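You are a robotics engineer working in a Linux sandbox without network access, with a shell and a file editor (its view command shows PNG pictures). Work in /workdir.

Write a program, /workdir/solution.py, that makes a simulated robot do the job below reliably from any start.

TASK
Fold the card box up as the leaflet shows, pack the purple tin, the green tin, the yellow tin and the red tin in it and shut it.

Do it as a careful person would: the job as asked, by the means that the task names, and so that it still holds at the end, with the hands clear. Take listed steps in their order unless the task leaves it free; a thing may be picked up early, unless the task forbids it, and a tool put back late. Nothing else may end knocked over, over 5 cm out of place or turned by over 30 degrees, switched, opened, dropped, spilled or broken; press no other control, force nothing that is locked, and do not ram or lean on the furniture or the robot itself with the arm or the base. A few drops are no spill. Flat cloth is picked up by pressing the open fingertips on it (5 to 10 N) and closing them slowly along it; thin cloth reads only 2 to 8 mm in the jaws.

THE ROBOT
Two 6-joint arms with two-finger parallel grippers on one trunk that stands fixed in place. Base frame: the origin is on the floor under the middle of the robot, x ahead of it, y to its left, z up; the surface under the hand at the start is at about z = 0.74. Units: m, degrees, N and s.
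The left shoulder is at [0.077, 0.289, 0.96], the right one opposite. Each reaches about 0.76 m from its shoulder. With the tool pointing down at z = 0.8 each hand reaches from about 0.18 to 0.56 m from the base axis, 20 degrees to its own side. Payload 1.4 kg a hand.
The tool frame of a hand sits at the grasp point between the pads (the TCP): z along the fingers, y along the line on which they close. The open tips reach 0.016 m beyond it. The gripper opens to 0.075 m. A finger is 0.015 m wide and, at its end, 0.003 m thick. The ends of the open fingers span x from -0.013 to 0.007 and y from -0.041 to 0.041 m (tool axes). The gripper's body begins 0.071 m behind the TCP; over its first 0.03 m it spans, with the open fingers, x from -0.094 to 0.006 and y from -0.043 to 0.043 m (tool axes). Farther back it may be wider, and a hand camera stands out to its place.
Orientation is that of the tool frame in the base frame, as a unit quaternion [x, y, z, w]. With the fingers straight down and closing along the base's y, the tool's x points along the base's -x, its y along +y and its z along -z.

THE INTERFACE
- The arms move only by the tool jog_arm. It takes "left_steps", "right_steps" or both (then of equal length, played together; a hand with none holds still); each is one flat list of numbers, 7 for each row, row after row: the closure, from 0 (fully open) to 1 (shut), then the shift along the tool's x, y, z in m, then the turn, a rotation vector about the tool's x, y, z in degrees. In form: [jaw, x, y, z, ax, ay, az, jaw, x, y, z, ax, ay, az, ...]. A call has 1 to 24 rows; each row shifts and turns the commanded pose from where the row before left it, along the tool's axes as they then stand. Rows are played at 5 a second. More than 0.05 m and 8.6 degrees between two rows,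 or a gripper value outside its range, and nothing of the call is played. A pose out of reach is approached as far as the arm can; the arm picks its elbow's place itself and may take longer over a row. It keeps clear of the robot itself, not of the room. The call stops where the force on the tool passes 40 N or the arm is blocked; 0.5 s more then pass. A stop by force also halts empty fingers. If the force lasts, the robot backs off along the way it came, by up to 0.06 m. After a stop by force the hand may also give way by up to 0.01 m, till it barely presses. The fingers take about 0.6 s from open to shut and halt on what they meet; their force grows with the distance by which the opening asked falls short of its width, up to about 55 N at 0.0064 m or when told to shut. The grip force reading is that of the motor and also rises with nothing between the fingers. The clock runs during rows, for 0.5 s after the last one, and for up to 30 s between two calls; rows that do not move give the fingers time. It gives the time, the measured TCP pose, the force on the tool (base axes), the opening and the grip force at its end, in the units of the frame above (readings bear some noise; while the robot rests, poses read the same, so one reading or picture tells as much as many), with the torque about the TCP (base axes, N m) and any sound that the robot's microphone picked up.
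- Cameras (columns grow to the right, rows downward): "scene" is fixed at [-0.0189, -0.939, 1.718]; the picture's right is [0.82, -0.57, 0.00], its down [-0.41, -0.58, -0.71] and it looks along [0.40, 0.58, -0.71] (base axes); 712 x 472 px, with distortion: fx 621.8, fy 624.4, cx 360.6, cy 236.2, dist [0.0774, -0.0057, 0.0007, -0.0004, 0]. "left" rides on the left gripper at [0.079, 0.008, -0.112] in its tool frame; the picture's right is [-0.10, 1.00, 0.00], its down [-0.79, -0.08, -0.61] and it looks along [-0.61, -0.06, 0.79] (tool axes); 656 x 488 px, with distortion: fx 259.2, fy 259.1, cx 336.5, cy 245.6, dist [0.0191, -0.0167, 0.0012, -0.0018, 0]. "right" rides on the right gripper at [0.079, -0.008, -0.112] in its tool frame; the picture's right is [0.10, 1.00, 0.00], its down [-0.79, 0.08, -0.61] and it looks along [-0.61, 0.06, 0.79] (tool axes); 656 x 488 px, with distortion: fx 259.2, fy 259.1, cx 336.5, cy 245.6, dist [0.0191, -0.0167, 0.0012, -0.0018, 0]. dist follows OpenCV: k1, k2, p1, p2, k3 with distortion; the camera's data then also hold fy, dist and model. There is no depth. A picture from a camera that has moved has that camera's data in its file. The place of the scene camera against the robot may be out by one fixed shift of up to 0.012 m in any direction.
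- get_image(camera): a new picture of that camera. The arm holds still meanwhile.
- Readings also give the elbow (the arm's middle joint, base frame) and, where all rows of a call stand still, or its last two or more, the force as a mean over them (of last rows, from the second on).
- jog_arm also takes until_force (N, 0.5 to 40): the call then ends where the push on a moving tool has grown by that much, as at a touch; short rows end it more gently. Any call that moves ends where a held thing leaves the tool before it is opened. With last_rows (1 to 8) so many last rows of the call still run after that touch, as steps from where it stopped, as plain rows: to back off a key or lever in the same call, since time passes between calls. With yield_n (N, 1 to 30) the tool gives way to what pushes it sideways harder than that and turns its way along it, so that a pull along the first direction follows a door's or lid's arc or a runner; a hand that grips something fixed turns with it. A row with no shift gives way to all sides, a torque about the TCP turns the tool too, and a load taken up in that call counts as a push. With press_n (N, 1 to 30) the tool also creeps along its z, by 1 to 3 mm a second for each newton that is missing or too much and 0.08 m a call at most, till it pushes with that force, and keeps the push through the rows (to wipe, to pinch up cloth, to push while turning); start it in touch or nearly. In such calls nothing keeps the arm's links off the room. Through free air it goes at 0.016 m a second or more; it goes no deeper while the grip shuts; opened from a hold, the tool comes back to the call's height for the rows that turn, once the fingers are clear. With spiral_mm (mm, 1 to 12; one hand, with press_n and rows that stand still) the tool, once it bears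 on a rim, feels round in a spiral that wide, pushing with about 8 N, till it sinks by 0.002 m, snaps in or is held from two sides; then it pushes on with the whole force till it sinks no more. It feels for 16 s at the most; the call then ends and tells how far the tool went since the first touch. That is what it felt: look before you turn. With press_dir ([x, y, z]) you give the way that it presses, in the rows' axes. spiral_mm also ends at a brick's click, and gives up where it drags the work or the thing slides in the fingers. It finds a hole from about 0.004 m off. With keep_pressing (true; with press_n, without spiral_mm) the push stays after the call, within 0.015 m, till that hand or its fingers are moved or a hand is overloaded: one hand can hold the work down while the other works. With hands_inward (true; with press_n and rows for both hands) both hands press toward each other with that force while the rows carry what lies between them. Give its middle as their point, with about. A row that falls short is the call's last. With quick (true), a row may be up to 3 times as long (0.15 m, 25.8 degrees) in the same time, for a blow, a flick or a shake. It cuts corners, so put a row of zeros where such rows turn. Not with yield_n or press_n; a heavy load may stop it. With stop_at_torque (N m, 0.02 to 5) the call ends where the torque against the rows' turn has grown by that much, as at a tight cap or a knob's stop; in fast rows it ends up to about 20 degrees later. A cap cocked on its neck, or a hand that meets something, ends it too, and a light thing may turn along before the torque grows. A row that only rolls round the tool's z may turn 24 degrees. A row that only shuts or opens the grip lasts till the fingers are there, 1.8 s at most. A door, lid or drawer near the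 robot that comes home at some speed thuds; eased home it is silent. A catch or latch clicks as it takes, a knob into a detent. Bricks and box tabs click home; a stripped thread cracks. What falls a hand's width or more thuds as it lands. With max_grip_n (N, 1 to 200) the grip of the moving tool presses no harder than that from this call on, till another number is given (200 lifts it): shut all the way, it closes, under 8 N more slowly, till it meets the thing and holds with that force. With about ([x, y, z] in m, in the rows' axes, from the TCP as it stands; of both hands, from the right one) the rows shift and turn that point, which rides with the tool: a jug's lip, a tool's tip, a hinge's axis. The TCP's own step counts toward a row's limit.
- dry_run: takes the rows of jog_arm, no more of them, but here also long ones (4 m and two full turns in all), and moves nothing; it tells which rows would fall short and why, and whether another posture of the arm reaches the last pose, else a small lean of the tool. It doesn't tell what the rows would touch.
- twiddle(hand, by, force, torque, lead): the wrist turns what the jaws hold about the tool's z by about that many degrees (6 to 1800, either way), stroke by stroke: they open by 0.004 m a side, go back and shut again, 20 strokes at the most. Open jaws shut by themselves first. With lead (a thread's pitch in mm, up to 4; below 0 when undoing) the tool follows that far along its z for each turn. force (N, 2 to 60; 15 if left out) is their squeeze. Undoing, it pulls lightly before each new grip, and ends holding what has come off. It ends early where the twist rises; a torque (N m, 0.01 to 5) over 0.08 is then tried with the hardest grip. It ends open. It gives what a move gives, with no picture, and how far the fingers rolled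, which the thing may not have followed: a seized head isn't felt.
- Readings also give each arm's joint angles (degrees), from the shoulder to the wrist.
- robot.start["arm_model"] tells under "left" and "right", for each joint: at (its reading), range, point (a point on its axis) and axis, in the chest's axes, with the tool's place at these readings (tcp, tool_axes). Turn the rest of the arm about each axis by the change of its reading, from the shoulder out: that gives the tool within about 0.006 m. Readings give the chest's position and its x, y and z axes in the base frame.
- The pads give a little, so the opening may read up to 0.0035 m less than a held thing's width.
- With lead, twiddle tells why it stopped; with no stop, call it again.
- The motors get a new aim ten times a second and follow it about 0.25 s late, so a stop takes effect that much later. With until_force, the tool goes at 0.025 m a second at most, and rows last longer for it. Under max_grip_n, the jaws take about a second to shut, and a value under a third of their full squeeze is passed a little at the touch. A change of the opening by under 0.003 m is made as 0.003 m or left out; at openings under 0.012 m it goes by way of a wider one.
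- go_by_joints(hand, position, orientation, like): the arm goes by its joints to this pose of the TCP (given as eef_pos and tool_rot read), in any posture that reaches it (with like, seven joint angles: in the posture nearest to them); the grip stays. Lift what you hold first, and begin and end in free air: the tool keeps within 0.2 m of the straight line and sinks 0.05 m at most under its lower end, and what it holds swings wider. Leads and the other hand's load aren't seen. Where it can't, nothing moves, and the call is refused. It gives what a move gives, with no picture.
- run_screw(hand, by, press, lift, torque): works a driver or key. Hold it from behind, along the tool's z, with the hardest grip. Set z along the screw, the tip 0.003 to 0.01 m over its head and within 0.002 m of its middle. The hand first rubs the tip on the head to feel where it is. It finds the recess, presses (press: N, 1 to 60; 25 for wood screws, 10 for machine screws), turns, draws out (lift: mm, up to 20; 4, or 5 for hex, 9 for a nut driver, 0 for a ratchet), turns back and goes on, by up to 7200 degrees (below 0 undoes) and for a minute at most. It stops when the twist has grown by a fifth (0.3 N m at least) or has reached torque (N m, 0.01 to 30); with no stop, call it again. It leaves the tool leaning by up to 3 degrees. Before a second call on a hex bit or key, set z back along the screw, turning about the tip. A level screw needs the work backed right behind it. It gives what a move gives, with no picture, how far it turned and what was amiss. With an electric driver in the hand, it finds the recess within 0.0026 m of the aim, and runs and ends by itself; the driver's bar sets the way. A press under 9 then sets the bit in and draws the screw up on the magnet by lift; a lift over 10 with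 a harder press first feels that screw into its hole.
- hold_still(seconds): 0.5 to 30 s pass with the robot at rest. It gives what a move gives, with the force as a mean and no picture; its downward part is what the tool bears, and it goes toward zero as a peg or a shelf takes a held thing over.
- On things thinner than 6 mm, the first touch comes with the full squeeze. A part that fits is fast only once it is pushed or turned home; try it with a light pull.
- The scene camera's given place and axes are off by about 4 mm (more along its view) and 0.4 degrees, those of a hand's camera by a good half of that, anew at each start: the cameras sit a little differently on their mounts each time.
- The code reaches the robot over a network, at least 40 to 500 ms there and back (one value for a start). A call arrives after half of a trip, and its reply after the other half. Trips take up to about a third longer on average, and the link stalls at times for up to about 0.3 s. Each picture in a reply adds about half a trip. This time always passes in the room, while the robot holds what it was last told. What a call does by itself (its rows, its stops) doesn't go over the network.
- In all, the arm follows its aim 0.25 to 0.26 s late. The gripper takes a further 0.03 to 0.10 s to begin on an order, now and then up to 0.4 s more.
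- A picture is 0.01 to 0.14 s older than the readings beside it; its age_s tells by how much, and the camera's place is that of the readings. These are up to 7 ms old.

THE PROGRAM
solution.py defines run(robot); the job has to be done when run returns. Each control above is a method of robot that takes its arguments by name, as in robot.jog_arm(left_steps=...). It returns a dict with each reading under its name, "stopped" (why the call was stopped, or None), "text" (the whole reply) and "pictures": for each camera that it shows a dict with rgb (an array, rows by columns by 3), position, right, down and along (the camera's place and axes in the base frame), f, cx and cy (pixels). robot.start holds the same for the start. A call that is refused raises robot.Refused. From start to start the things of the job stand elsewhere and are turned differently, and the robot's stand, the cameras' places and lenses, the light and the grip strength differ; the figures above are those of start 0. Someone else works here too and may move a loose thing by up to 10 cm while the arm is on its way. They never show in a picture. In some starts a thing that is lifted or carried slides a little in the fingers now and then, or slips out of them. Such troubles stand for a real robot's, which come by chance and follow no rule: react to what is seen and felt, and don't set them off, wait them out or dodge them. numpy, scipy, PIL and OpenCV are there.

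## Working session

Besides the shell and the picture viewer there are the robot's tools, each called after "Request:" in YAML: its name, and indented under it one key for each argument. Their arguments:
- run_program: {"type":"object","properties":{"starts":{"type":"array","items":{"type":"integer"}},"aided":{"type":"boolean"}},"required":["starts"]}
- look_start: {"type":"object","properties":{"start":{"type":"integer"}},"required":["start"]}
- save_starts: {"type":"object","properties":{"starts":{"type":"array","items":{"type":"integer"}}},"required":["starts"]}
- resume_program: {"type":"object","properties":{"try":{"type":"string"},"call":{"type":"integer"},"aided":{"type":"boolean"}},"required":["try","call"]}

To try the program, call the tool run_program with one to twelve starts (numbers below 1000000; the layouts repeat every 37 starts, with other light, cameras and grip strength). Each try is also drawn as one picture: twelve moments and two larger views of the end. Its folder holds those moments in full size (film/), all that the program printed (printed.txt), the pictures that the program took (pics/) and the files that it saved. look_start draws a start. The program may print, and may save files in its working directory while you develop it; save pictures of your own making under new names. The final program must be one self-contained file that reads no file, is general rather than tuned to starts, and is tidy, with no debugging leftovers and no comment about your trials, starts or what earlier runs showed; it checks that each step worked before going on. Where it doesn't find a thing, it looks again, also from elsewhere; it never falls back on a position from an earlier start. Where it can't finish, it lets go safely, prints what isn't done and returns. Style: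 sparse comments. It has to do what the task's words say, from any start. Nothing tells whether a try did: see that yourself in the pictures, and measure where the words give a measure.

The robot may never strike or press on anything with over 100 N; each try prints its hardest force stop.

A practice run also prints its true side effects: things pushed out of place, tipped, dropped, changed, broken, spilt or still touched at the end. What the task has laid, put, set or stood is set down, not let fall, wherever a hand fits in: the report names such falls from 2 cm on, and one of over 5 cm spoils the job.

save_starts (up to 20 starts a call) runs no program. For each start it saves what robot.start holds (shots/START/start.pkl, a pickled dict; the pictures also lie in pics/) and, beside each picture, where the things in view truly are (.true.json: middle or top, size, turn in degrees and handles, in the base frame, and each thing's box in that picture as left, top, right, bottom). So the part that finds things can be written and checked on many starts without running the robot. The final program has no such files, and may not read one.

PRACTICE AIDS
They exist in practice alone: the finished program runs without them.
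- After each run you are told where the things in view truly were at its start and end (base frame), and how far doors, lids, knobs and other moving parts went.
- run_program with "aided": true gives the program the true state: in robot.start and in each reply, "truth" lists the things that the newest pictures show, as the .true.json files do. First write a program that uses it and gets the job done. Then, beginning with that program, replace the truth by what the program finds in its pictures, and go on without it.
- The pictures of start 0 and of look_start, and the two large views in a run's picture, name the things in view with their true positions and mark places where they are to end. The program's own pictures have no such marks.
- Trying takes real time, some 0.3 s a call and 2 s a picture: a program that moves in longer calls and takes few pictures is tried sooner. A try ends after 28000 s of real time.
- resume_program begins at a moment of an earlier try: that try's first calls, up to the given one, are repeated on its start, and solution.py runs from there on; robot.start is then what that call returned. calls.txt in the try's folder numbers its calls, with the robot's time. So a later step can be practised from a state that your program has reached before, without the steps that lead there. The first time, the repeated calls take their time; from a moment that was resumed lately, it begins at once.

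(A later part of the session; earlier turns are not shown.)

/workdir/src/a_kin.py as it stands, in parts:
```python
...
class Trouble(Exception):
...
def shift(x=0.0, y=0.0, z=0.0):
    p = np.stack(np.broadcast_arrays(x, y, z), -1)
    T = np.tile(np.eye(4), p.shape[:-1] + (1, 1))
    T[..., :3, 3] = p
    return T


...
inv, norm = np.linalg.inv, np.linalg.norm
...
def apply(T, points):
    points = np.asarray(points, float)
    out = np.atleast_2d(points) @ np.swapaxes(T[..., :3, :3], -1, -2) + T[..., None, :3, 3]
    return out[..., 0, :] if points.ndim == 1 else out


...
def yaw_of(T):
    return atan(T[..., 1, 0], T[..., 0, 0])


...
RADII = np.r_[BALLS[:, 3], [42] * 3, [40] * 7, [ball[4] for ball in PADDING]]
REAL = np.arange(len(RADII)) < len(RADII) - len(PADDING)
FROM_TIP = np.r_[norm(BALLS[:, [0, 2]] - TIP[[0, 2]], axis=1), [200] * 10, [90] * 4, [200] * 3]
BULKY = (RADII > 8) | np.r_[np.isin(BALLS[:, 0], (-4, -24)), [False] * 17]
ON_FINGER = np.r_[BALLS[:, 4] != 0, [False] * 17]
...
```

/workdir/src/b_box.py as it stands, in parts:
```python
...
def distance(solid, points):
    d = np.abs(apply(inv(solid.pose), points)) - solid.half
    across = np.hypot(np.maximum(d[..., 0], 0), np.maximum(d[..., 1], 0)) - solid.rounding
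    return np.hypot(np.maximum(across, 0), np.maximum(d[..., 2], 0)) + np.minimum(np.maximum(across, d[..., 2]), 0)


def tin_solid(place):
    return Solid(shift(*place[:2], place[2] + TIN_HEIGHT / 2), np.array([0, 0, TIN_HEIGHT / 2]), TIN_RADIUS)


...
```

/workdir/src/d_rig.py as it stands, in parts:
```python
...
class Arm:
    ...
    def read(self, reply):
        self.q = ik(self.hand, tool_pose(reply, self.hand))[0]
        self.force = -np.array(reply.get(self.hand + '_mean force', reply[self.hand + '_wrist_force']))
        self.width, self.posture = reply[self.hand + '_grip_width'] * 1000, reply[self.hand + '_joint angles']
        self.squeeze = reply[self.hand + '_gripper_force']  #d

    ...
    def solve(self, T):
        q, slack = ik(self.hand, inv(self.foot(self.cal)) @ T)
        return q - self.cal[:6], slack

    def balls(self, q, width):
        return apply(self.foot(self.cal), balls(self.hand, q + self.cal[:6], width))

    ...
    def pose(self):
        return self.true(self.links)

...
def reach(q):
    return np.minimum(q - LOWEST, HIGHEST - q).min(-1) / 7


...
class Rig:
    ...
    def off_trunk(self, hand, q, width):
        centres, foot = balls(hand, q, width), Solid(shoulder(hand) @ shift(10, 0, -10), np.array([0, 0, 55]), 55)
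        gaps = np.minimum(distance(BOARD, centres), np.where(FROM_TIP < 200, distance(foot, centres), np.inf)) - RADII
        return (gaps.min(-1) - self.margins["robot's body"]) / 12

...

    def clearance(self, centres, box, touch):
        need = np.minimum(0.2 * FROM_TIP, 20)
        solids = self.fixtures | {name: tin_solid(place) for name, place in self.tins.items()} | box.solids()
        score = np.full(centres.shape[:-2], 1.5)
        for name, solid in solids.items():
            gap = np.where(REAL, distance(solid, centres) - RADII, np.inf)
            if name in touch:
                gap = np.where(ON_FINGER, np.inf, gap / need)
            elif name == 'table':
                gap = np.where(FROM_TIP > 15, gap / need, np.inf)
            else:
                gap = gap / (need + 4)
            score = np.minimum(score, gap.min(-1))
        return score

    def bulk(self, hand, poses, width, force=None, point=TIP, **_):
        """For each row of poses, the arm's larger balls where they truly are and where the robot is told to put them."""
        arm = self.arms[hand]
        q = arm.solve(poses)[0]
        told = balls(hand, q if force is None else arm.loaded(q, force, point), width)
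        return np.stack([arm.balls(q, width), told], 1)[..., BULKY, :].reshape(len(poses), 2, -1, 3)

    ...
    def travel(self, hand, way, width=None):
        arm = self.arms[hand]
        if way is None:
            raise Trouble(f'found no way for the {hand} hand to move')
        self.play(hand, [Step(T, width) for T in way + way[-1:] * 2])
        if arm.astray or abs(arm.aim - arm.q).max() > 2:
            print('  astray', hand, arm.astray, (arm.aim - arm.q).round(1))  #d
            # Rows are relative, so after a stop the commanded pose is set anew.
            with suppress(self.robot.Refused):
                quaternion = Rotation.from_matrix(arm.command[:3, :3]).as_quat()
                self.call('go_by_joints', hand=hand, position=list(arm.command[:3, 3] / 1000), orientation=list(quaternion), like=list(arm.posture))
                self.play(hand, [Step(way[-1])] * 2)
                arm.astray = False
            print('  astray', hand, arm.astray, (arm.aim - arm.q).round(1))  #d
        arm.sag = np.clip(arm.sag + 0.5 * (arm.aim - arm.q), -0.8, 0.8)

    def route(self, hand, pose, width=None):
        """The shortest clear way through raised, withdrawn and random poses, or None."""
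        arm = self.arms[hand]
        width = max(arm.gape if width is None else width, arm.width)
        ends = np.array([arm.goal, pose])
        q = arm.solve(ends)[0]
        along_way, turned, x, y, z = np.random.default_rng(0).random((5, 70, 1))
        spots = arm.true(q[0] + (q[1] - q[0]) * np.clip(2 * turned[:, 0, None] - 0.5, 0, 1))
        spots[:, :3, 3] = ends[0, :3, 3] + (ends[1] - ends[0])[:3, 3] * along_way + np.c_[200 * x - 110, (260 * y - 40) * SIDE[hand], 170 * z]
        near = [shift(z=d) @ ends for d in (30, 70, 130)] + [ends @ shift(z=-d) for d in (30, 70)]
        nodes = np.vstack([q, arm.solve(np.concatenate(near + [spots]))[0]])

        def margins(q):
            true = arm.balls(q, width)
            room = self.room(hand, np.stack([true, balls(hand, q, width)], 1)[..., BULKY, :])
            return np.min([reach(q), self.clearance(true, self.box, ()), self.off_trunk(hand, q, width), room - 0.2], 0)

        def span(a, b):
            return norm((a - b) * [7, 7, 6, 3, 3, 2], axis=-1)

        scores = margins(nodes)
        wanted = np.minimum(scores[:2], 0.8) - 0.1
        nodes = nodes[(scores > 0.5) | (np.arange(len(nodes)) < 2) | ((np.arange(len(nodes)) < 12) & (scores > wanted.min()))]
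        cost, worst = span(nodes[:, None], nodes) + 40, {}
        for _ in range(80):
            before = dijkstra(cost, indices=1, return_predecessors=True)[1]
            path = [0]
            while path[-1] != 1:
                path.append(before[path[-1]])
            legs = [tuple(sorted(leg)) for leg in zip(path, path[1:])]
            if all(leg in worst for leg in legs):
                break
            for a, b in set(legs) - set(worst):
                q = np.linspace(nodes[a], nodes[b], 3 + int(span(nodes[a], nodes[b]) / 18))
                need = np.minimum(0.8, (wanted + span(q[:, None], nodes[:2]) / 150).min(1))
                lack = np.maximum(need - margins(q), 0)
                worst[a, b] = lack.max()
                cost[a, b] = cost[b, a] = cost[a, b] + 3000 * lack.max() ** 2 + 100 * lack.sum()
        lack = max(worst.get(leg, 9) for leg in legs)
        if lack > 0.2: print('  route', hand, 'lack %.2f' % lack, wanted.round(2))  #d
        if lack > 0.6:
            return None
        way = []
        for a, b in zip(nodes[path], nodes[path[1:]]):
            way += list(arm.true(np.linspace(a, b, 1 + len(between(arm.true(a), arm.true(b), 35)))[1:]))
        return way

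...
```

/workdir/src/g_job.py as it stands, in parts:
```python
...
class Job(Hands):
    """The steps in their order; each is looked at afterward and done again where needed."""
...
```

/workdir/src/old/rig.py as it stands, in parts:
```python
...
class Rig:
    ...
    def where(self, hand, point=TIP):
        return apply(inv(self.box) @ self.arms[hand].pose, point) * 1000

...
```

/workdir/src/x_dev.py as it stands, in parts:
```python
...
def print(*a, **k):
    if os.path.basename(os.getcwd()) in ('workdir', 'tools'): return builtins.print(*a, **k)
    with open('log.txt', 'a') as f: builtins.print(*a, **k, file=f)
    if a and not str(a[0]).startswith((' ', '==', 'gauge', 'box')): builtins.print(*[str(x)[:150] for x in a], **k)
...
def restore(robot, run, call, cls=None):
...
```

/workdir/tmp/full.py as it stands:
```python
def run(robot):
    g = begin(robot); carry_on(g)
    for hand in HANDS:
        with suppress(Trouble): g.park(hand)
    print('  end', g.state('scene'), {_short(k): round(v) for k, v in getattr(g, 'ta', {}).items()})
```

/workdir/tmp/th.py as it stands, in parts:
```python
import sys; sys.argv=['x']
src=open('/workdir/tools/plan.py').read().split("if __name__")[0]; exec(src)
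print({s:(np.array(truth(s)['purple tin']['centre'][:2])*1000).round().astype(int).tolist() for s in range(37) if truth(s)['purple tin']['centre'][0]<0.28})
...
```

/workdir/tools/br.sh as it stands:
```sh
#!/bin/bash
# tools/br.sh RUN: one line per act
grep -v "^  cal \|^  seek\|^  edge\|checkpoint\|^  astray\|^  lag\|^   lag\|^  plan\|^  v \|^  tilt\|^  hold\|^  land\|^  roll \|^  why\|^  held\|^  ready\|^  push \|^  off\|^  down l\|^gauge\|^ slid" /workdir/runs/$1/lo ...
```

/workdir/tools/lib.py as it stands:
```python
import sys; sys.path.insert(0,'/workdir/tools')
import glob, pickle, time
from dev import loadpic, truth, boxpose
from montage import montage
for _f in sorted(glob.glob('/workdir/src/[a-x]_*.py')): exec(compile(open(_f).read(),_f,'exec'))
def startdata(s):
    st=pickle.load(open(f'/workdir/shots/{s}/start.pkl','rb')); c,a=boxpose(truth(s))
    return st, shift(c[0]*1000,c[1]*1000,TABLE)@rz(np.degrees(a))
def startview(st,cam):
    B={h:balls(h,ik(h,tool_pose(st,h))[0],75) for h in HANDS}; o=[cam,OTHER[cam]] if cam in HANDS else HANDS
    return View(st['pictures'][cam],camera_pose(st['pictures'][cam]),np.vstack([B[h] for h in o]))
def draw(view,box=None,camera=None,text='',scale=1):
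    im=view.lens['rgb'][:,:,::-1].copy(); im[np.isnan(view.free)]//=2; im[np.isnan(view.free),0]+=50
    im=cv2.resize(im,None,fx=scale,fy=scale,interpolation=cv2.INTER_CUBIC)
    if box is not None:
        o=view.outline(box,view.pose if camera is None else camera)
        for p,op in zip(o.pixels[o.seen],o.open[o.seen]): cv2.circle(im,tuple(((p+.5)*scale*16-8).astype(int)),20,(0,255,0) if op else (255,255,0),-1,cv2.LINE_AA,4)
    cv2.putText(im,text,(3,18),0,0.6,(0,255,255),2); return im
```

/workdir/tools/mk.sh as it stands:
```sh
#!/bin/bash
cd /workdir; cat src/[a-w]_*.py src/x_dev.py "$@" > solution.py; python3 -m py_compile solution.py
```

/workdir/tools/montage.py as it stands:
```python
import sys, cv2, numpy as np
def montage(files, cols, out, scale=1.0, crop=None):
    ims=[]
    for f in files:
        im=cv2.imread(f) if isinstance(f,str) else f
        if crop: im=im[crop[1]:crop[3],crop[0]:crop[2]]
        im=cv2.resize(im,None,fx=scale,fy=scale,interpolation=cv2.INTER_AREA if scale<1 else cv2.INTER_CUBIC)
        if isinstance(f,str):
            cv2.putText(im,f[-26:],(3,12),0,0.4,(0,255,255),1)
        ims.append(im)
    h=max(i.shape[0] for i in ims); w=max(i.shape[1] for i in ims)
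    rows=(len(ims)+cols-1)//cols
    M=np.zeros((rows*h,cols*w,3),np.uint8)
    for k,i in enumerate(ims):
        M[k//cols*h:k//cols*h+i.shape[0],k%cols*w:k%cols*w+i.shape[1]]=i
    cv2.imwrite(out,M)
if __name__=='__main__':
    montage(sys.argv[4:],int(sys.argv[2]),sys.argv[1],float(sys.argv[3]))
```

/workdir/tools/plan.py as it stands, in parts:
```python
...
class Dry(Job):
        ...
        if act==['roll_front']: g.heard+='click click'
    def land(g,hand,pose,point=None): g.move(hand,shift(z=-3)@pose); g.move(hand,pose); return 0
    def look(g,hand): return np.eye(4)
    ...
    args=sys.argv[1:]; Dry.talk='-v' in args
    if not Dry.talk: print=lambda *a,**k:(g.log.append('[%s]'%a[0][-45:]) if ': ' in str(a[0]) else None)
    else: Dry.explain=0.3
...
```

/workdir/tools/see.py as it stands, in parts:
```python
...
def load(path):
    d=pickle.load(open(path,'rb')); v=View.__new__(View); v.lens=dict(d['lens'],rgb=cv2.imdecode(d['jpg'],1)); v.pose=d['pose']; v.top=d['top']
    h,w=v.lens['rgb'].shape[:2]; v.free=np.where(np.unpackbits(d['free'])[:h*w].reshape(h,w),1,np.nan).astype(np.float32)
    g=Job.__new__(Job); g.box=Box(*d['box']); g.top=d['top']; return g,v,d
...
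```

```bash
cd /workdir; cat runs/107*/log.txt; python3 tools/montage.py tmp/m.png 2 1 $(ls runs/107*/pics/*.png | tail -3)
```

```text
  plan fold the near wing 1.05 cost 0.79 work 1.50 hold 1.07 gap 1.05
  v [5.] facing [1] lean [-15] cant [-10] wide [1]
  look #600 right 64/67 fix [-2.3  1.6 -0.3] d(4 -1 -0.5) top=90/93
   604 [  30. -167.   32.] [  29. -165.   31.] [-0.   0.2 -0.4 -0.   0.   0. ] [ 2. -3. -0.] [-49.  54.  73.  17.   5.   6.] 50.5
x
```

View /workdir/tmp/m.png

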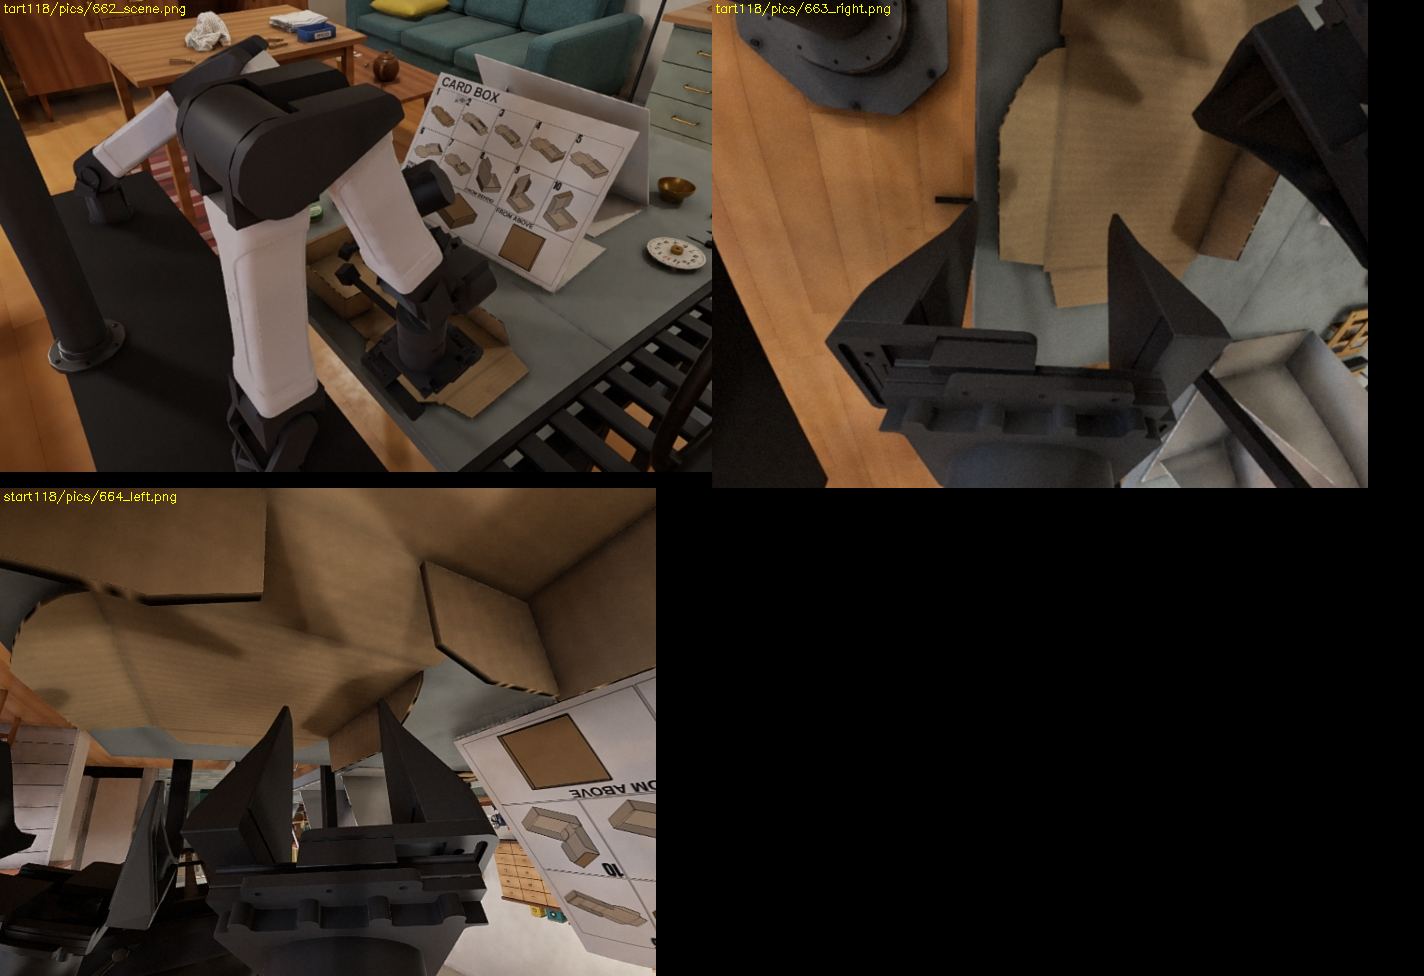

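```bash
cd /workdir; cat > tmp/t.py <<'E'
exec(open('/workdir/tools/lib.py').read())
for run,calls in (('105_start118',(598,629,659)),('105_start123',(862,))):
    for call in calls:
        g=restore(type('R',(),{'start':{}}),run,call); builtins.print(run,call,g.box.pose[:2,3].round(),round(yaw_of(g.box.pose)),g.tbox[:2,3].round(),round(yaw_of(g.tbox)))
    for f in sorted(glob.glob('runs/%s/see_*.pkl'%run)):
        n=int(f[-8:-4])
        if calls[0]<=n<=calls[0]+36:
            d=pickle.load(open(f,'rb')); builtins.print('  ',n,d['kind'],d['tbox'][:2,3].round(),round(yaw_of(d['tbox'])),'box' in d['fresh'])
E
OMP_NUM_THREADS=1 python3 tmp/t.py; grep -h "astray" runs/10[0-5]*/log.txt | sort | uniq -c | sort -rn | awk '$4=="False"' | head -30
```

```text
105_start118 598 [397.  25.] 3 [394.  21.] 3
105_start118 629 [425. -17.] -8 [425. -23.] -9
105_start118 659 [440. -17.] -4 [440. -21.] -5
   598 inspect [394.  21.] 3 True
   600 look [394.  21.] 3 True
   627 inspect [425. -23.] -9 True
   629 inspect [425. -23.] -9 True
   631 look [425. -23.] -9 True
105_start123 862 [347.  36.] -1 [358.  52.] 0
   862 inspect [358.  52.] 0 True
   864 look [358.  52.] 0 True
   892 inspect [399. 186.] 0 True
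   894 inspect [399. 186.] 0 True
   896 inspect [399. 186.] 0 True
   898 inspect [399. 186.] 0 True
      1   astray right False [-0.3 -0.3 -0.1  0.3  0.3  0. ]
      1   astray right False [-0.3  0.3 -0.4  0.8 -0.2 -1.1]
      1   astray right False [-0.2 -0.4  0.2  0.3 -0.5 -0.2]
      1   astray right False [-0.2 -0.3  0.   0.3 -0.3  0.2]
      1   astray right False [-0.2  0.2  0.  -0.3 -0.3  0.2]
      1   astray right False [-0.2  0.1 -0.2  0.4 -0.1 -0.1]
      1   astray right False [-0.1 -0.7  0.1 -0.5  0.5 -0.2]
      1   astray right False [-0.1 -0.2  0.4  0.5 -0.1 -0.2]
      1   astray right False [-0.1 -0.  -0.   0.3  0.2 -0.3]
      1   astray right False [-0.1 -0.   0.2 -0.1 -0.2  0.1]
      1   astray right False [-0.1  0.3  0.   0.1 -0.6  0.1]
      1   astray right False [-0.1  0.2 -0.5  1.   0.4 -0.2]
      1   astray right False [-0.1  0.2 -0.1  0.3  0.2  0.5]
      1   astray right False [-0.1  0.2 -0.1  0.2 -0.5 -0.6]
      1   astray right False [-0.1  0.   0.4 -0.3 -0.2 -1.1]
      1   astray right False [-0.  -0.3 -0.   0.3  0.1  0.4]
      1   astray right False [-0.  -0.2  0.4 -0.4 -0.4 -0.3]
      1   astray right False [-0.  -0.1  0.4  0.  -0.  -0.6]
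      1   astray right False [-0.   0.5 -0.4  0.6  0.2 -0. ]
      1   astray right False [-0.   0.2  0.   0.3 -0.5  0.1]
      1   astray right False [-0.   0.1 -0.2  0.3  0.1 -0.1]
      1   astray right False [-0.   0.1  0.1  0.  -0.3 -0.3]
      1   astray right False [ 0.4 -0.4 -0.   0.4  0.4  0.7]
      1   astray right False [ 0.4 -0.2 -0.  -0.2  1.1  0.5]
      1   astray right False [ 0.4  0.   0.1  0.1 -0.3  0.1]
      1   astray right False [ 0.3 -0.  -0.1  0.2 -0.1  0.4]
      1   astray right False [ 0.3  0.6 -0.4 -0.  -0.5  0.1]
      1   astray right False [ 0.2 -0.  -0.3  0.2  0.1 -0.1]
      1   astray right False [ 0.2 -0.  -0.3  0.2  0.   0.5]
      1   astray right False [ 0.2  0.3 -0.5  0.4  1.2  0.2]
```

```bash
cd /workdir
tools/e <<'E'
cut('d','    def clearance(self','    def bulk(self','''    def gaps(self, centres, box):
        solids = self.fixtures | {name: tin_solid(place) for name, place in self.tins.items()} | box.solids()
        return {name: np.where(REAL, distance(solid, centres) - RADII, np.inf) for name, solid in solids.items()}

    def clearance(self, centres, box, touch):
        need = np.minimum(0.2 * FROM_TIP, 20)
        score = np.full(centres.shape[:-2], 1.5)
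        for name, gap in self.gaps(centres, box).items():
            if name in touch:
                gap = np.where(ON_FINGER, np.inf, gap / need)
            elif name == 'table':
                gap = np.where(FROM_TIP > 15, gap / need, np.inf)
            else:
                gap = gap / (need + 4)
            score = np.minimum(score, gap.min(-1))
        return score

''')
cut('d','        def margins(q):','        cost, worst = span','''        def margins(q):
            """A fast hand strays from its way, so the fingertips need as much room as the rest."""
            true = arm.balls(q, width)
            room = self.room(hand, np.stack([true, balls(hand, q, width)], 1)[..., BULKY, :])
            gaps = self.gaps(true, self.box)
            fixed, loose = (np.min([gaps[name] for name in names], (0, 2)) for names in (self.fixtures, set(gaps) - set(self.fixtures)))
            return np.stack([reach(q), fixed / 25, loose / 35, self.off_trunk(hand, q, width), room - 0.2], -1)

        def span(a, b):
            return norm((a - b) * [7, 7, 6, 3, 3, 2], axis=-1)

        def lacks(q):
            need = np.minimum(0.8, (wanted + span(q[:, None], ends)[..., None] / [200, 150, 100, 200, 200]).min(1))
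            return np.maximum(need - margins(q), 0).max(-1)

        wanted = np.minimum(margins(ends), 0.8) - 0.1
        nodes = nodes[lacks(nodes) < 0.3]
''')
sub('d',"""        ends = np.array([arm.goal, pose])
        q = arm.solve(ends)[0]
""","""        poses = np.array([arm.goal, pose])
        ends = arm.solve(poses)[0]
""")
sub('d',"spots = arm.true(q[0] + (q[1] - q[0]) *","spots = arm.true(ends[0] + (ends[1] - ends[0]) *")
sub('d',"spots[:, :3, 3] = ends[0, :3, 3] + (ends[1] - ends[0])[:3, 3]","spots[:, :3, 3] = poses[0, :3, 3] + (poses[1] - poses[0])[:3, 3]")
sub('d',"near = [shift(z=d) @ ends for d in (30, 70, 130)] + [ends @ shift(z=-d) for d in (30, 70)]\n        nodes = np.vstack([q, arm","near = [shift(z=d) @ poses for d in (30, 70, 130)] + [poses @ shift(z=-d) for d in (30, 70)]\n        nodes = np.vstack([ends, arm")
cut('d',"                q = np.linspace(nodes[a], nodes[b], 3","                worst[a, b] = lack","                lack = lacks(np.linspace(nodes[a], nodes[b], 3 + int(span(nodes[a], nodes[b]) / 18)))\n")
sub('d',"'lack %.2f' % lack, wanted.round(2))","'lack %.2f' % lack, wanted.min(1).round(2))")
sub('d',"""            print('  astray', hand, arm.astray, (arm.aim - arm.q).round(1))  #d
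        arm.sag""","""            print('  astray', hand, arm.astray, (arm.aim - arm.q).round(1))  #d
            if abs(arm.aim - arm.q).max() > 2 and norm(arm.force) > 10:
                raise Trouble(f'the {hand} hand has met something')
        arm.sag""")
E
python3 - <<'E'
s=open('/workdir/tools/plan.py').read()
s=s.replace("    def land(g,","""    def travel(g,hand,way,width=None):
        if way is not None:
            a=g.arms[hand]; P=np.array([a.goal]+way); d=np.r_[0,np.cumsum(norm(np.diff(P[:,:3,3],axis=0),axis=1))]; G=g.gaps(a.balls(a.solve(P)[0],max(a.gape if width is None else width,a.width)),g.box)
            m=np.min([v for n,v in G.items() if n not in g.fixtures],(0,2))[(d>50)&(d<d[-1]-50)]
            if len(m) and m.min()<16: g.worst['fly'+hand[0].upper()]=m.min()
        Job.travel(g,hand,way,width)
    def land(g,""",1)
s=s.replace("if ': ' in str(a[0]) else None)","if ': ' in str(a[0]) else g.log.append('r'+a[2][4:]) if a[0]=='  route' else None)")
open('/workdir/tools/plan.py','w').write(s)
E
export OMP_NUM_THREADS=1; (timeout 570 python3 tools/plan.py 7 10 11 > tmp/p1.txt 2>&1 &); timeout 570 python3 tools/plan.py 12 26; sleep 20; cat tmp/p1.txt
```

```text
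12 244 -102  -8 lf233 186s | ->350,-56,-10 ->350,-236,0 NS:0.1 ->340,-32,-10 ->350,-80,-10 TH:0.1 r 0.34 ->360,28,-10 ->350,-56,-15 ->370,28,-5 ->360,-8,0 PT:0.2 Fp224,117 {PT bring:greenL-0.3} r 0.27
26 422 -110 -10 lf209 107s | ->390,-56,10 ->390,-56,-15 ->400,28,5 ->410,-8,-10 RT:0.3 {RT bring:leafletL-0.0}
 7 426   -4  -1 lf193  86s | ->400,-20,-5 ->360,-32,5 ->400,4,-5 ->400,-68,-5 ->400,28,5
10 454 -164  18 lf233  81s | ->400,-104,-5 ->400,-104,10 ->410,-104,-20 ->440,-8,5 ->400,4,-5 ->400,28,-5
11 385 -126  11 lf177  99s | ->330,-56,15 ->420,-44,-5 ->370,-56,-5 ->400,-56,-10 ->400,28,-5
```

```bash
cd /workdir; tools/e <<'E'
sub('d',"""apply(pose, point)[2] - 7
        for height""","""apply(pose, point)[2] - 7
        if sag > 12:
            raise Trouble(f'the {hand} hand has met something')
        for height""")
E
grep -h "  land" runs/10[0-5]*/log.txt | awk '{print $NF}' | sort -n | awk '{a[NR]=$1} END {print a[1],a[int(NR*0.1)],a[int(NR/2)],a[int(NR*0.9)],a[NR-4],a[NR-3],a[NR-2],a[NR-1],a[NR]}'; tools/br.sh 105_start119 . 60 | cut -c1-330 | grep -v "^== .* | I[^|]*$" | grep -i "stop\|held\|not \|slip\|arrange"; tools/mk.sh tmp/full.py
```

```text
-2.9 -0.7 0.7 2.2 3.8 4.1 4.5 36.5 37.3
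== front wall | arrange -0.64 -> -0.02 22 ('near side', array([380., -44]), | I #310 l 156/174  | slack [-0 2 -7] | slack [-1 2 -7] | rolled w 8.5 nfe=90 front=90 top=58 fs=88 inner=121 ffe=90 | pressed [-0.6 -67.7 60.1] [-4 -1 -33]  | down 3 w 8.7 [5 -3 -20] [-3 -1 -32]  | down 6 w 8.9 [6 -2 -25] [-1 0 -34] heard: click, click 
== pack the purple tin | arrange -0.05 -> 0.08 24 None | tin purple 0.70 [-2 1.8] | tin purple 0.70 [-1.3 1.9]
== pack the green tin | tin green 0.67 [-0 4.2] |pack the green tin: the tin is not in the fingers
== pack the green tin | arrange -2.80 -> -0.44 59 ('far side', array([340., 4]), -2 | I #810 l 193/217  | tin green 0.68 [-2 0.8] | tin green 0.70 [-2.1 1.8]
```

Request:
run_program:
  starts: [155,160,111,112]
  aided: true

```text
start 155: the program ran to its end; ended at 1590 s after 835 calls; force stops 0; side effects: none; picture: runs/108_start155/film.png
truly, at the start (base frame, m): card box middle [0.437, 0.001, 0.741], turned 179.0 degrees; purple tin middle [0.329, 0.221, 0.75], turned -98.0 degrees; card box inside top [0.437, -0.001, 0.743], turned 179.0 degrees; green tin middle [0.429, 0.241, 0.75], turned 165.0 degrees; yellow tin middle [0.523, 0.248, 0.75], turned -76.0 degrees; red tin middle [0.615, 0.261, 0.75], turned -170.0 degrees; card box right side middle [0.325, 0.003, 0.741], turned to 0.0 degrees (shut 90.0, open 0.0); card box right back ear middle [0.323, -0.109, 0.741], turned to 0.0 degrees (shut 90.0, open 0.0); card box right front ear middle [0.328, 0.116, 0.741], turned to -0.0 degrees (shut 90.0, open 0.0); card box back wall middle [0.435, -0.112, 0.741], turned to -0.0 degrees (shut 90.0, open 0.0); card box front wall middle [0.44, 0.113, 0.741], turned to -0.0 degrees (shut 90.0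, open 0.0); card box right lid wing middle [0.33, -0.22, 0.741], turned to 0.0 degrees (shut 90.0, open 0.0); card box wall top middle [0.441, 0.142, 0.741], turned to -0.0 degrees (shut 90.0, open 0.0); card box inner wall middle [0.441, 0.17, 0.741], turned to -0.0 degrees (shut 90.0, open 0.0); card box lid middle [0.432, -0.219, 0.741], turned to 0.0 degrees (shut 90.0, open 0.0); card box left side middle [0.55, -0.002, 0.741], turned to 0.0 degrees (shut 90.0, open 0.0)
truly, at the end (base frame, m): card box middle [0.381, 0.043, 0.741], turned 178.0 degrees; card box right front ear middle [0.327, 0.128, 0.767], turned to 89.6 degrees (shut 90.0, open 0.0); card box wall top middle [0.384, 0.127, 0.792], turned to 92.4 degrees (shut 90.0, open 0.0); card box front wall middle [0.384, 0.13, 0.767], turned to 89.5 degrees (shut 90.0, open 0.0); card box inner wall middle [0.384, 0.123, 0.767], turned to 86.8 degrees (shut 90.0, open 0.0); card box lid flap middle [0.384, 0.118, 0.765], turned to 85.1 degrees (shut 90.0, open 0.0); card box right side middle [0.295, 0.046, 0.767], turned to 89.6 degrees (shut 90.0, open 0.0); card box right lid wing middle [0.301, 0.041, 0.769], turned to 95.8 degrees (shut 90.0, open 0.0); card box lid middle [0.381, 0.036, 0.789], turned to 94.6 degrees (shut 90.0, open 0.0); card box right back ear middle [0.32, -0.038, 0.767], turned to 89.5 degrees (shut 90.0, open 0.0); card box back wall middle [0.378, -0.044, 0.767], turned to 87.7 degrees (shut 90.0, open 0.0); bronze sculpture middle [0.387, -0.653, 1.132], turned 180.0 degrees; card box left side middle [0.468, 0.04, 0.767], turned to 89.7 degrees (shut 90.0, open 0.0)
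truly, parts that move: card box right side turns from 90 (shut) to 0 (open) degrees: 0 at the start, 0 to 149.2 on the way, 89.6 at the end; card box right back ear turns from 90 (shut) to 0 (open) degrees: 0 at the start, -36.6 to 156.4 on the way, 89.5 at the end; card box right front ear turns from 90 (shut) to 0 (open) degrees: -0 at the start, -36.7 to 155.8 on the way, 89.6 at the end; card box back wall turns from 90 (shut) to 0 (open) degrees: -0 at the start, -0.2 to 90.9 on the way, 87.7 at the end; card box front wall turns from 90 (shut) to 0 (open) degrees: -0 at the start, -0.1 to 90.6 on the way, 89.5 at the end; card box right lid wing turns from 90 (shut) to 0 (open) degrees: 0 at the start, 0 to 172 on the way, 95.8 at the end; card box wall top turns from 90 (shut) to 0 (open) degrees: -0 at the start, -0 to 95 on the way, 92.4 at the end; card box inner wall turns from 90 (shut) to 0 (open) degrees: -0 at the start, -0 to 125.4 on the way, 86.8 at the end

start 160: the program ran to its end; ended at 847 s after 363 calls; force stops 1, the hardest at 40 N; side effects: none; picture: runs/108_start160/film.png
truly, at the start (base frame, m): card box middle [0.255, -0.097, 0.741], turned 172.0 degrees; purple tin middle [0.21, 0.165, 0.75], turned 78.0 degrees; card box inside top [0.254, -0.099, 0.743], turned 172.0 degrees; green tin middle [0.291, 0.19, 0.75], turned -104.0 degrees; yellow tin middle [0.379, 0.204, 0.75], turned -84.0 degrees; red tin middle [0.467, 0.204, 0.75], turned 150.0 degrees; card box left side middle [0.366, -0.113, 0.741], turned to 0.0 degrees (shut 90.0, open 0.0); card box left front ear middle [0.382, -0.002, 0.741], turned to -0.0 degrees (shut 90.0, open 0.0); card box front wall middle [0.271, 0.014, 0.741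], turned to -0.0 degrees (shut 90.0, open 0.0); card box wall top middle [0.275, 0.043, 0.741], turned to -0.0 degrees (shut 90.0, open 0.0); card box left back ear middle [0.349, -0.224, 0.741], turned to 0.0 degrees (shut 90.0, open 0.0); card box back wall middle [0.239, -0.208, 0.741], turned to -0.0 degrees (shut 90.0, open 0.0); card box inner wall middle [0.279, 0.071, 0.741], turned to -0.0 degrees (shut 90.0, open 0.0); box leaflet middle [0.58, -0.073, 0.873], turned -93.0 degrees; card box right side middle [0.144, -0.081, 0.741], turned to -0.0 degrees (shut 90.0, open 0.0); card box right front ear middle [0.16, 0.03, 0.741], turned to -0.0 degrees (shut 90.0, open 0.0)
truly, at the end (base frame, m): card box middle [0.341, -0.211, 0.742], turned -178.0 degrees; card box inside top [0.341, -0.213, 0.743], turned -178.0 degrees; green tin middle [0.291, 0.19, 0.75], turned -104.0 degrees; yellow tin middle [0.379, 0.204, 0.75], turned -84.0 degrees; red tin middle [0.467, 0.204, 0.75], turned 150.0 degrees; card box back wall middle [0.345, -0.324, 0.742], turned to -0.0 degrees (shut 90.0, open 0.0); card box right back ear middle [0.233, -0.327, 0.742], turned to 0.9 degrees (shut 90.0, open 0.0); card box left back ear middle [0.439, -0.32, 0.766], turned to -10.0 degrees (shut 90.0, open 0.0); card box lid middle [0.349, -0.431, 0.741], turned to 0.0 degrees (shut 90.0, open 0.0); card box right side middle [0.229, -0.215, 0.742], turned to 0.0 degrees (shut 90.0, open 0.0); card box right lid wing middle [0.247, -0.437, 0.742], turned to 0.3 degrees (shut 90.0, open 0.0); card box left side middle [0.43, -0.208, 0.767], turned to 84.5 degrees (shut 90.0, open 0.0); card box left lid wing middle [0.451, -0.431, 0.742], turned to 0.1 degrees (shut 90.0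, open 0.0); card box lid flap middle [0.352, -0.533, 0.742], turned to 0.0 degrees (shut 90.0, open 0.0); card box front wall middle [0.338, -0.099, 0.742], turned to 0.0 degrees (shut 90.0, open 0.0); card box right front ear middle [0.226, -0.103, 0.742], turned to 0.0 degrees (shut 90.0, open 0.0)
truly, parts that move: card box left side turns from 90 (shut) to 0 (open) degrees: 0 at the start, 0 to 146.5 on the way, 84.5 at the end; card box left front ear turns from 90 (shut) to 0 (open) degrees: -0 at the start, -27.8 to -0 on the way, -10 at the end; card box front wall turns from 90 (shut) to 0 (open) degrees: -0 at the start, -0 to 0.1 on the way, 0 at the end; card box wall top turns from 90 (shut) to 0 (open) degrees: -0 at the start, -0 to -0 on the way, 0 at the end; card box left back ear turns from 90 (shut) to 0 (open) degrees: 0 at the start, -27.7 to 0 on the way, -10 at the end; card box back wall turns from 90 (shut) to 0 (open) degrees: -0 at the start, -0.2 to 1.7 on the way, -0 at the end; card box inner wall turns from 90 (shut) to 0 (open) degrees: -0 at the start, -0 to -0 on the way, 0 at the end; card box right side turns from 90 (shut) to 0 (open) degrees: -0 at the start, -0 to 11.2 on the way, 0 at the end
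fold the near side: found no way to start the near side
fold the near side: found no way to start the near side
fold the near side: found no way to start the near side
fold the near side: found no way to start the near side
STOP right stopped in row 5 (right hand): the force on the tool passed its limit at 40 N (the readings are from after the stop); the commanded pose is now the me
fold the near side: the right arm was stopped
fold the near side: found no way to start the near side
fold the near side: found no way to start the near side
fold the near side: found no way to start the near side
fold the near side: found no way to start the near side
fold the near side: found no way to start the near side
fold the near side: found no way to start the near side
NOT DONE fold the near side it did not work out

start 111: the program ran to its end; ended at 1488 s after 876 calls; force stops 0; side effects: none; picture: runs/108_start111/film.png
truly, at the start (base frame, m): card box middle [0.478, -0.191, 0.741], turned 172.0 degrees; purple tin middle [0.391, 0.068, 0.75], turned -131.0 degrees; card box inside top [0.478, -0.193, 0.743], turned 172.0 degrees; green tin middle [0.489, 0.053, 0.75], turned 19.0 degrees; yellow tin middle [0.579, 0.068, 0.75], turned -36.0 degrees; red tin middle [0.672, 0.023, 0.75], turned -106.0 degrees; card box right side middle [0.367, -0.175, 0.741], turned to 0.0 degrees (shut 90.0, open 0.0); card box right front ear middle [0.383, -0.064, 0.741], turned to -0.0 degrees (shut 90.0, open 0.0); card box right back ear middle [0.351, -0.286, 0.741], turned to 0.0 degrees (shut 90.0, open 0.0); card box front wall middle [0.494, -0.08, 0.741], turned to -0.0 degrees (shut 90.0, open 0.0); card box inner wall middle [0.502, -0.023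, 0.741], turned to -0.0 degrees (shut 90.0, open 0.0); card box wall top middle [0.498, -0.051, 0.741], turned to -0.0 degrees (shut 90.0, open 0.0); card box back wall middle [0.462, -0.302, 0.741], turned to -0.0 degrees (shut 90.0, open 0.0); card box right lid wing middle [0.346, -0.397, 0.741], turned to 0.0 degrees (shut 90.0, open 0.0); card box left side middle [0.589, -0.207, 0.741], turned to 0.0 degrees (shut 90.0, open 0.0); card box left front ear middle [0.605, -0.095, 0.741], turned to -0.0 degrees (shut 90.0, open 0.0)
truly, at the end (base frame, m): card box middle [0.403, 0.035, 0.741], turned 174.0 degrees; card box inside top [0.402, 0.033, 0.743], turned 174.0 degrees; card box wall top middle [0.412, 0.118, 0.793], turned to 89.2 degrees (shut 90.0, open 0.0); card box front wall middle [0.412, 0.121, 0.767], turned to 89.4 degrees (shut 90.0, open 0.0); card box inner wall middle [0.411, 0.114, 0.767], turned to 90.0 degrees (shut 90.0, open 0.0); card box lid flap middle [0.411, 0.11, 0.765], turned to 85.3 degrees (shut 90.0, open 0.0); card box right back ear middle [0.336, -0.042, 0.767], turned to 89.5 degrees (shut 90.0, open 0.0); card box back wall middle [0.393, -0.052, 0.767], turned to 87.9 degrees (shut 90.0, open 0.0); card box right side middle [0.316, 0.044, 0.767], turned to 89.6 degrees (shut 90.0, open 0.0); card box right lid wing middle [0.322, 0.039, 0.769], turned to 94.0 degrees (shut 90.0, open 0.0); card box lid middle [0.402, 0.028, 0.789], turned to 94.4 degrees (shut 90.0, open 0.0); card box left lid wing middle [0.482, 0.022, 0.769], turned to 94.4 degrees (shut 90.0, open 0.0); card box left side middle [0.488, 0.025, 0.767], turned to 90.8 degrees (shut 90.0, open 0.0)
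truly, parts that move: card box right side turns from 90 (shut) to 0 (open) degrees: 0 at the start, 0 to 147.3 on the way, 89.6 at the end; card box right front ear turns from 90 (shut) to 0 (open) degrees: -0 at the start, -28.8 to 155.5 on the way, 89.6 at the end; card box right back ear turns from 90 (shut) to 0 (open) degrees: 0 at the start, -28.8 to 158.1 on the way, 89.5 at the end; card box front wall turns from 90 (shut) to 0 (open) degrees: -0 at the start, -0.1 to 90.5 on the way, 89.4 at the end; card box inner wall turns from 90 (shut) to 0 (open) degrees: -0 at the start, -0 to 123.2 on the way, 90 at the end; card box wall top turns from 90 (shut) to 0 (open) degrees: -0 at the start, -0 to 94.5 on the way, 89.2 at the end; card box back wall turns from 90 (shut) to 0 (open) degrees: -0 at the start, -0.1 to 90.7 on the way, 87.9 at the end; card box right lid wing turns from 90 (shut) to 0 (open) degrees: 0 at the start, 0 to 172 on the way, 94 at the end

start 112: the program ran to its end; ended at 1953 s after 997 calls; force stops 1, the hardest at 40 N; side effects: none; picture: runs/108_start112/film.png
truly, at the start (base frame, m): card box middle [0.372, -0.068, 0.741], turned 170.0 degrees; purple tin middle [0.247, 0.244, 0.75], turned 68.0 degrees; card box inside top [0.372, -0.07, 0.743], turned 170.0 degrees; green tin middle [0.344, 0.269, 0.75], turned -8.0 degrees; yellow tin middle [0.422, 0.243, 0.75], turned -84.0 degrees; red tin middle [0.509, 0.229, 0.75], turned -97.0 degrees; card box right side middle [0.262, -0.049, 0.741], turned to 0.0 degrees (shut 90.0, open 0.0); card box right front ear middle [0.281, 0.061, 0.741], turned to -0.0 degrees (shut 90.0, open 0.0); card box front wall middle [0.392, 0.042, 0.741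], turned to -0.0 degrees (shut 90.0, open 0.0); card box wall top middle [0.396, 0.071, 0.741], turned to -0.0 degrees (shut 90.0, open 0.0); card box right back ear middle [0.243, -0.16, 0.741], turned to 0.0 degrees (shut 90.0, open 0.0); card box inner wall middle [0.401, 0.099, 0.741], turned to -0.0 degrees (shut 90.0, open 0.0); card box back wall middle [0.353, -0.179, 0.741], turned to -0.0 degrees (shut 90.0, open 0.0); card box left side middle [0.483, -0.087, 0.741], turned to 0.0 degrees (shut 90.0, open 0.0); card box left front ear middle [0.502, 0.023, 0.741], turned to -0.0 degrees (shut 90.0, open 0.0); card box right lid wing middle [0.234, -0.27, 0.741], turned to 0.0 degrees (shut 90.0, open 0.0)
truly, at the end (base frame, m): card box middle [0.395, 0.046, 0.741], turned 178.0 degrees; card box right front ear middle [0.341, 0.131, 0.767], turned to 89.6 degrees (shut 90.0, open 0.0); card box wall top middle [0.398, 0.129, 0.792], turned to 92.4 degrees (shut 90.0, open 0.0); card box front wall middle [0.398, 0.132, 0.767], turned to 89.5 degrees (shut 90.0, open 0.0); card box inner wall middle [0.398, 0.125, 0.767], turned to 86.8 degrees (shut 90.0, open 0.0); card box lid flap middle [0.398, 0.121, 0.765], turned to 85.4 degrees (shut 90.0, open 0.0); card box right side middle [0.309, 0.049, 0.767], turned to 89.6 degrees (shut 90.0, open 0.0); card box right lid wing middle [0.314, 0.044, 0.769], turned to 92.7 degrees (shut 90.0, open 0.0); bronze sculpture middle [0.287, -0.653, 1.132], turned 180.0 degrees; card box lid middle [0.395, 0.039, 0.789], turned to 94.4 degrees (shut 90.0, open 0.0); card box right back ear middle [0.335, -0.036, 0.767], turned to 89.5 degrees (shut 90.0, open 0.0); card box back wall middle [0.392, -0.042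, 0.767], turned to 87.9 degrees (shut 90.0, open 0.0); card box left side middle [0.482, 0.043, 0.767], turned to 89.6 degrees (shut 90.0, open 0.0)
truly, parts that move: card box right side turns from 90 (shut) to 0 (open) degrees: 0 at the start, 0 to 146.1 on the way, 89.6 at the end; card box right front ear turns from 90 (shut) to 0 (open) degrees: -0 at the start, -26.6 to 155.9 on the way, 89.6 at the end; card box front wall turns from 90 (shut) to 0 (open) degrees: -0 at the start, -2.8 to 90.6 on the way, 89.5 at the end; card box wall top turns from 90 (shut) to 0 (open) degrees: -0 at the start, -0.1 to 94.6 on the way, 92.4 at the end; card box right back ear turns from 90 (shut) to 0 (open) degrees: 0 at the start, -26.6 to 157.2 on the way, 89.5 at the end; card box inner wall turns from 90 (shut) to 0 (open) degrees: -0 at the start, -0 to 125.3 on the way, 86.8 at the end; card box back wall turns from 90 (shut) to 0 (open) degrees: -0 at the start, -0.5 to 90.7 on the way, 87.9 at the end; card box left side turns from 90 (shut) to 0 (open) degrees: 0 at the start, 0 to 147 on the way, 89.6 at the end
STOP right stopped in row 5 (right hand): the force on the tool passed its limit at 40 N (the readings are from after the stop); the commanded pose is now the me
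fold the near side: the right arm was stopped
fold the near wing: the right hand is held up
```

```bash
cd /workdir; f() { sed 's/  */ /g; s/ fix \[[^]]*\]//; s/\[ /[/g; s/\. / /g' | grep -v "checkpoint\|astray" | cut -c1-200; }; echo "### 112"; grep -n -B8 -A4 "^STOP\|held up" runs/108_start112/log.txt | f; echo "### 160"; grep "^box\|arrange\|^  plan start\|^  v \|STOP\|at call\|^  u " runs/108_start160/log.txt | f | head -40
```

```text
### 112
26-gauge [-10.2 -1.9 0 0 0 -0.1] {'purple': [-2.0, 1.0], 'green': [-1.0, 4.0], 'yellow': [1.0, 2.0], 'red': [-2.0, -1.0]}
27-box [362 -68.] -10 top [[159.0, -425.0], [525.0, 321.0]]
29-== fold the near side
30- plan start the near side 1.30 cost 0.27 right
31- v 0 facing -1 cant 12 most 32
32- look #45 right 51/54 d(1 2 -0.0) 
33- land right -2.5 F -1.0 -> -4.8 [-0.5 -0.2 0.4] sag -0.5
34:STOP right stopped in row 5 (right hand): the force on the tool passed its limit at 40 N (the readings are from after the stop); the commanded pose is now the measured one
35- at call 54 ['perform1774', 'act1836', 'pry1334', 'bear1320'] q [59 46 101 37 -2 -23.] now [59 43 100 44 7 -23.] trunk 1.50 F [-2 -3 -31.] w 63
36-fold the near side: the right arm was stopped
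--
305- land left -5 F -1.2 -> -7.4 [-1.3 0.3 1 ] sag 1.0
306- hold left [28 -165 5.] tilt 35 [-5 1 -24.]
307- lag right 6 [12 1 1.] [11 2 -3.]
308- lag right 8 [-8 -2 -2.] [6 2 -2.]
309- lag right 8 [-10 -2 -3.] [5 1 -3.]
310- lag right 8 [-12 -3 -3.] [3 0 -3.]
311- lag right 0 [10 -0 5.] [4 -0 -2.]
312- lag right 2 [19 2 6.] [4 -3 -2.]
313:fold the near wing: the right hand is held up
314- inspect #751 right 211/247 14/21 d(0 4 -0.0) nw=54/58 fw=92/96
315- inspect #753 right 226/270 20/21 d(1 2 0.0) nw=57/58 fw=91/96
317-== fold the near wing
### 160
box [242 -105.] -10 top [[112.0, -482.0], [476.0, 353.0]]
 plan start the far side 1.50 cost 0.00 right
 v 0 facing 1 cant 0 most 32
 u -17.8 [65 65 0 65 65 64 43.] d(-2 0 0.2) fs=6
 plan start the far side 1.50 cost 0.05 right
 v 25 facing 1 cant 0 most 32
 u -18.2 [65 65 0 64 64 63 61 58 54 32.] d(-8 -0 0.6) fs=13
 v [-50.] facing [-1] lean [-8] cant [20] wide [1]
 arrange -3.00 -> -0.59 26 ('far side', array([340., -236.]), 5)
 plan start the near side -0.07 cost 0.27 right
 arrange -2.80 -> -0.71 31 ('far side', array([330., -248.]), 10)
 plan start the near side -0.02 cost 0.61 left
 arrange -3.15 -> -0.64 31 ('far side', array([330., -248.]), 10)
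 plan start the near side -0.37 cost 0.61 right
 arrange -3.50 -> -0.77 31 ('far side', array([340., -104.]), -10)
 plan start the near side 0.16 cost 0.61 right
 v -25 facing -1 cant 25 most 32
 u -18.8 [66 66 0 65 65 40.] d(-1 1 0.2) 
 arrange -3.85 -> -0.80 28 ('far side', array([330., -260.]), 10)
 plan start the near side -0.69 cost 0.48 right
 arrange -4.20 -> -0.66 30 ('far side', array([340., -104.]), -10)
 plan start the near side 0.12 cost 0.61 right
 v -25 facing -1 cant 25 most 32
STOP right stopped in row 5 (right hand): the force on the tool passed its limit at 40 N (the readings are from after the stop); the commanded pose is now the measured one
 at call 256 ['perform1774', 'act1836', 'pry1334', 'bear1320'] q [62 54 92 41 -1 -18.] now [63 52 91 57 8 -17.] trunk 2.16 F [-0 -4 -33.] w 64
 arrange -4.05 -> -0.76 25 ('far side', array([340., -248.]), 5)
 plan start the near side -0.09 cost 0.61 right
 arrange -4.90 -> -0.66 30 ('far side', array([330., -248.]), 10)
 plan start the near side -0.11 cost 0.61 right
 arrange -5.25 -> -0.72 30 ('far side', array([330., -248.]), 10)
 plan start the near side -0.14 cost 0.61 right
 arrange -5.60 -> -0.70 30 ('far side', array([330., -248.]), 10)
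 plan start the near side -0.10 cost 0.61 right
 arrange -5.95 -> -0.67 30 ('far side', array([330., -248.]), 10)
 plan start the near side -0.23 cost 0.61 right
 arrange -6.30 -> -0.64 30 ('far side', array([330., -248.]), 10)
 plan start the near side -0.19 cost 0.61 right
```

```bash
cd /workdir; grep -H "^box" runs/09[3-9]*/log.txt runs/10*/log.txt | python3 -c "
import sys,re
for l in sys.stdin:
    t=eval(l[l.index('top')+4:]); print(l.split('/')[1], 'w %.0f d %.0f'%(t[1][1]-t[0][1],t[1][0]-t[0][0]), end='; ')
"; echo; grep "  edge" runs/108_start160/log.txt; sed -n 1328,1336p solution.py; python3 -c "
import json,glob
for f in glob.glob('shots/12/pics/*scene.true.json')[:1]:
    d=json.load(open(f)); d=d if isinstance(d,list) else d.get('things',d)
    for t in d:
        if 'leaflet' in t['name']: print(t)
"; tools/br.sh 108_start112 "== fold the far wing" 70 | cut -c1-400 | head -9
```

```text
093_start0 w 744 d 377; 093_start23 w 744 d 377; 094_start0 w 743 d 374; 094_start15 w 746 d 376; 094_start4 w 742 d 360; 097_start24 w 743 d 373; 097_start34 w 741 d 370; 097_start9 w 743 d 359; 098_start33 w 744 d 389; 100_start12 w 738 d 377; 100_start3 w 743 d 370; 100_start34 w 741 d 370; 102_start12 w 749 d 364; 102_start26 w 744 d 377; 102_start47 w 742 d 386; 105_start118 w 740 d 364; 105_start119 w 743 d 360; 105_start123 w 739 d 577; 108_start111 w 744 d 374; 108_start112 w 746 d 366; 108_start155 w 738 d 370; 108_start160 w 835 d 364; 
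  edge 180 [ -31. -105.] -0.02
  edge -90 [ 242. -482.] 0.57
  edge 90 [242. 353.] 0.35
            bear([-2.8] * 3, GAPE, GAPE)
            force[2] -= np.clip(31 + arm.force[2], -10, 10)
        # The outer tip drags on the table till the hand leans enough. Each new limit makes the jaws take up their slack.
        widths = []  #d
        for n, lean in enumerate(np.r_[-2.8, -2.7:2.5:0.45]):
            before = arm.width
            bear([lean] * 5, min(length - u, GAPE), 0, max_grip_n=11 + n % 2)
            widths.append(arm.width)  #d
            if before - 0.8 < arm.width < length - u - 1.5:
{'name': 'box leaflet', 'centre': [0.58, -0.073, 0.873], 'size': [0.42, 0.193, 0.265], 'yaw': -93.0, 'tilt': 0, 'foot_top_z': [0.74, 1.005], 'box': [124, 90, 369, 360]}
```

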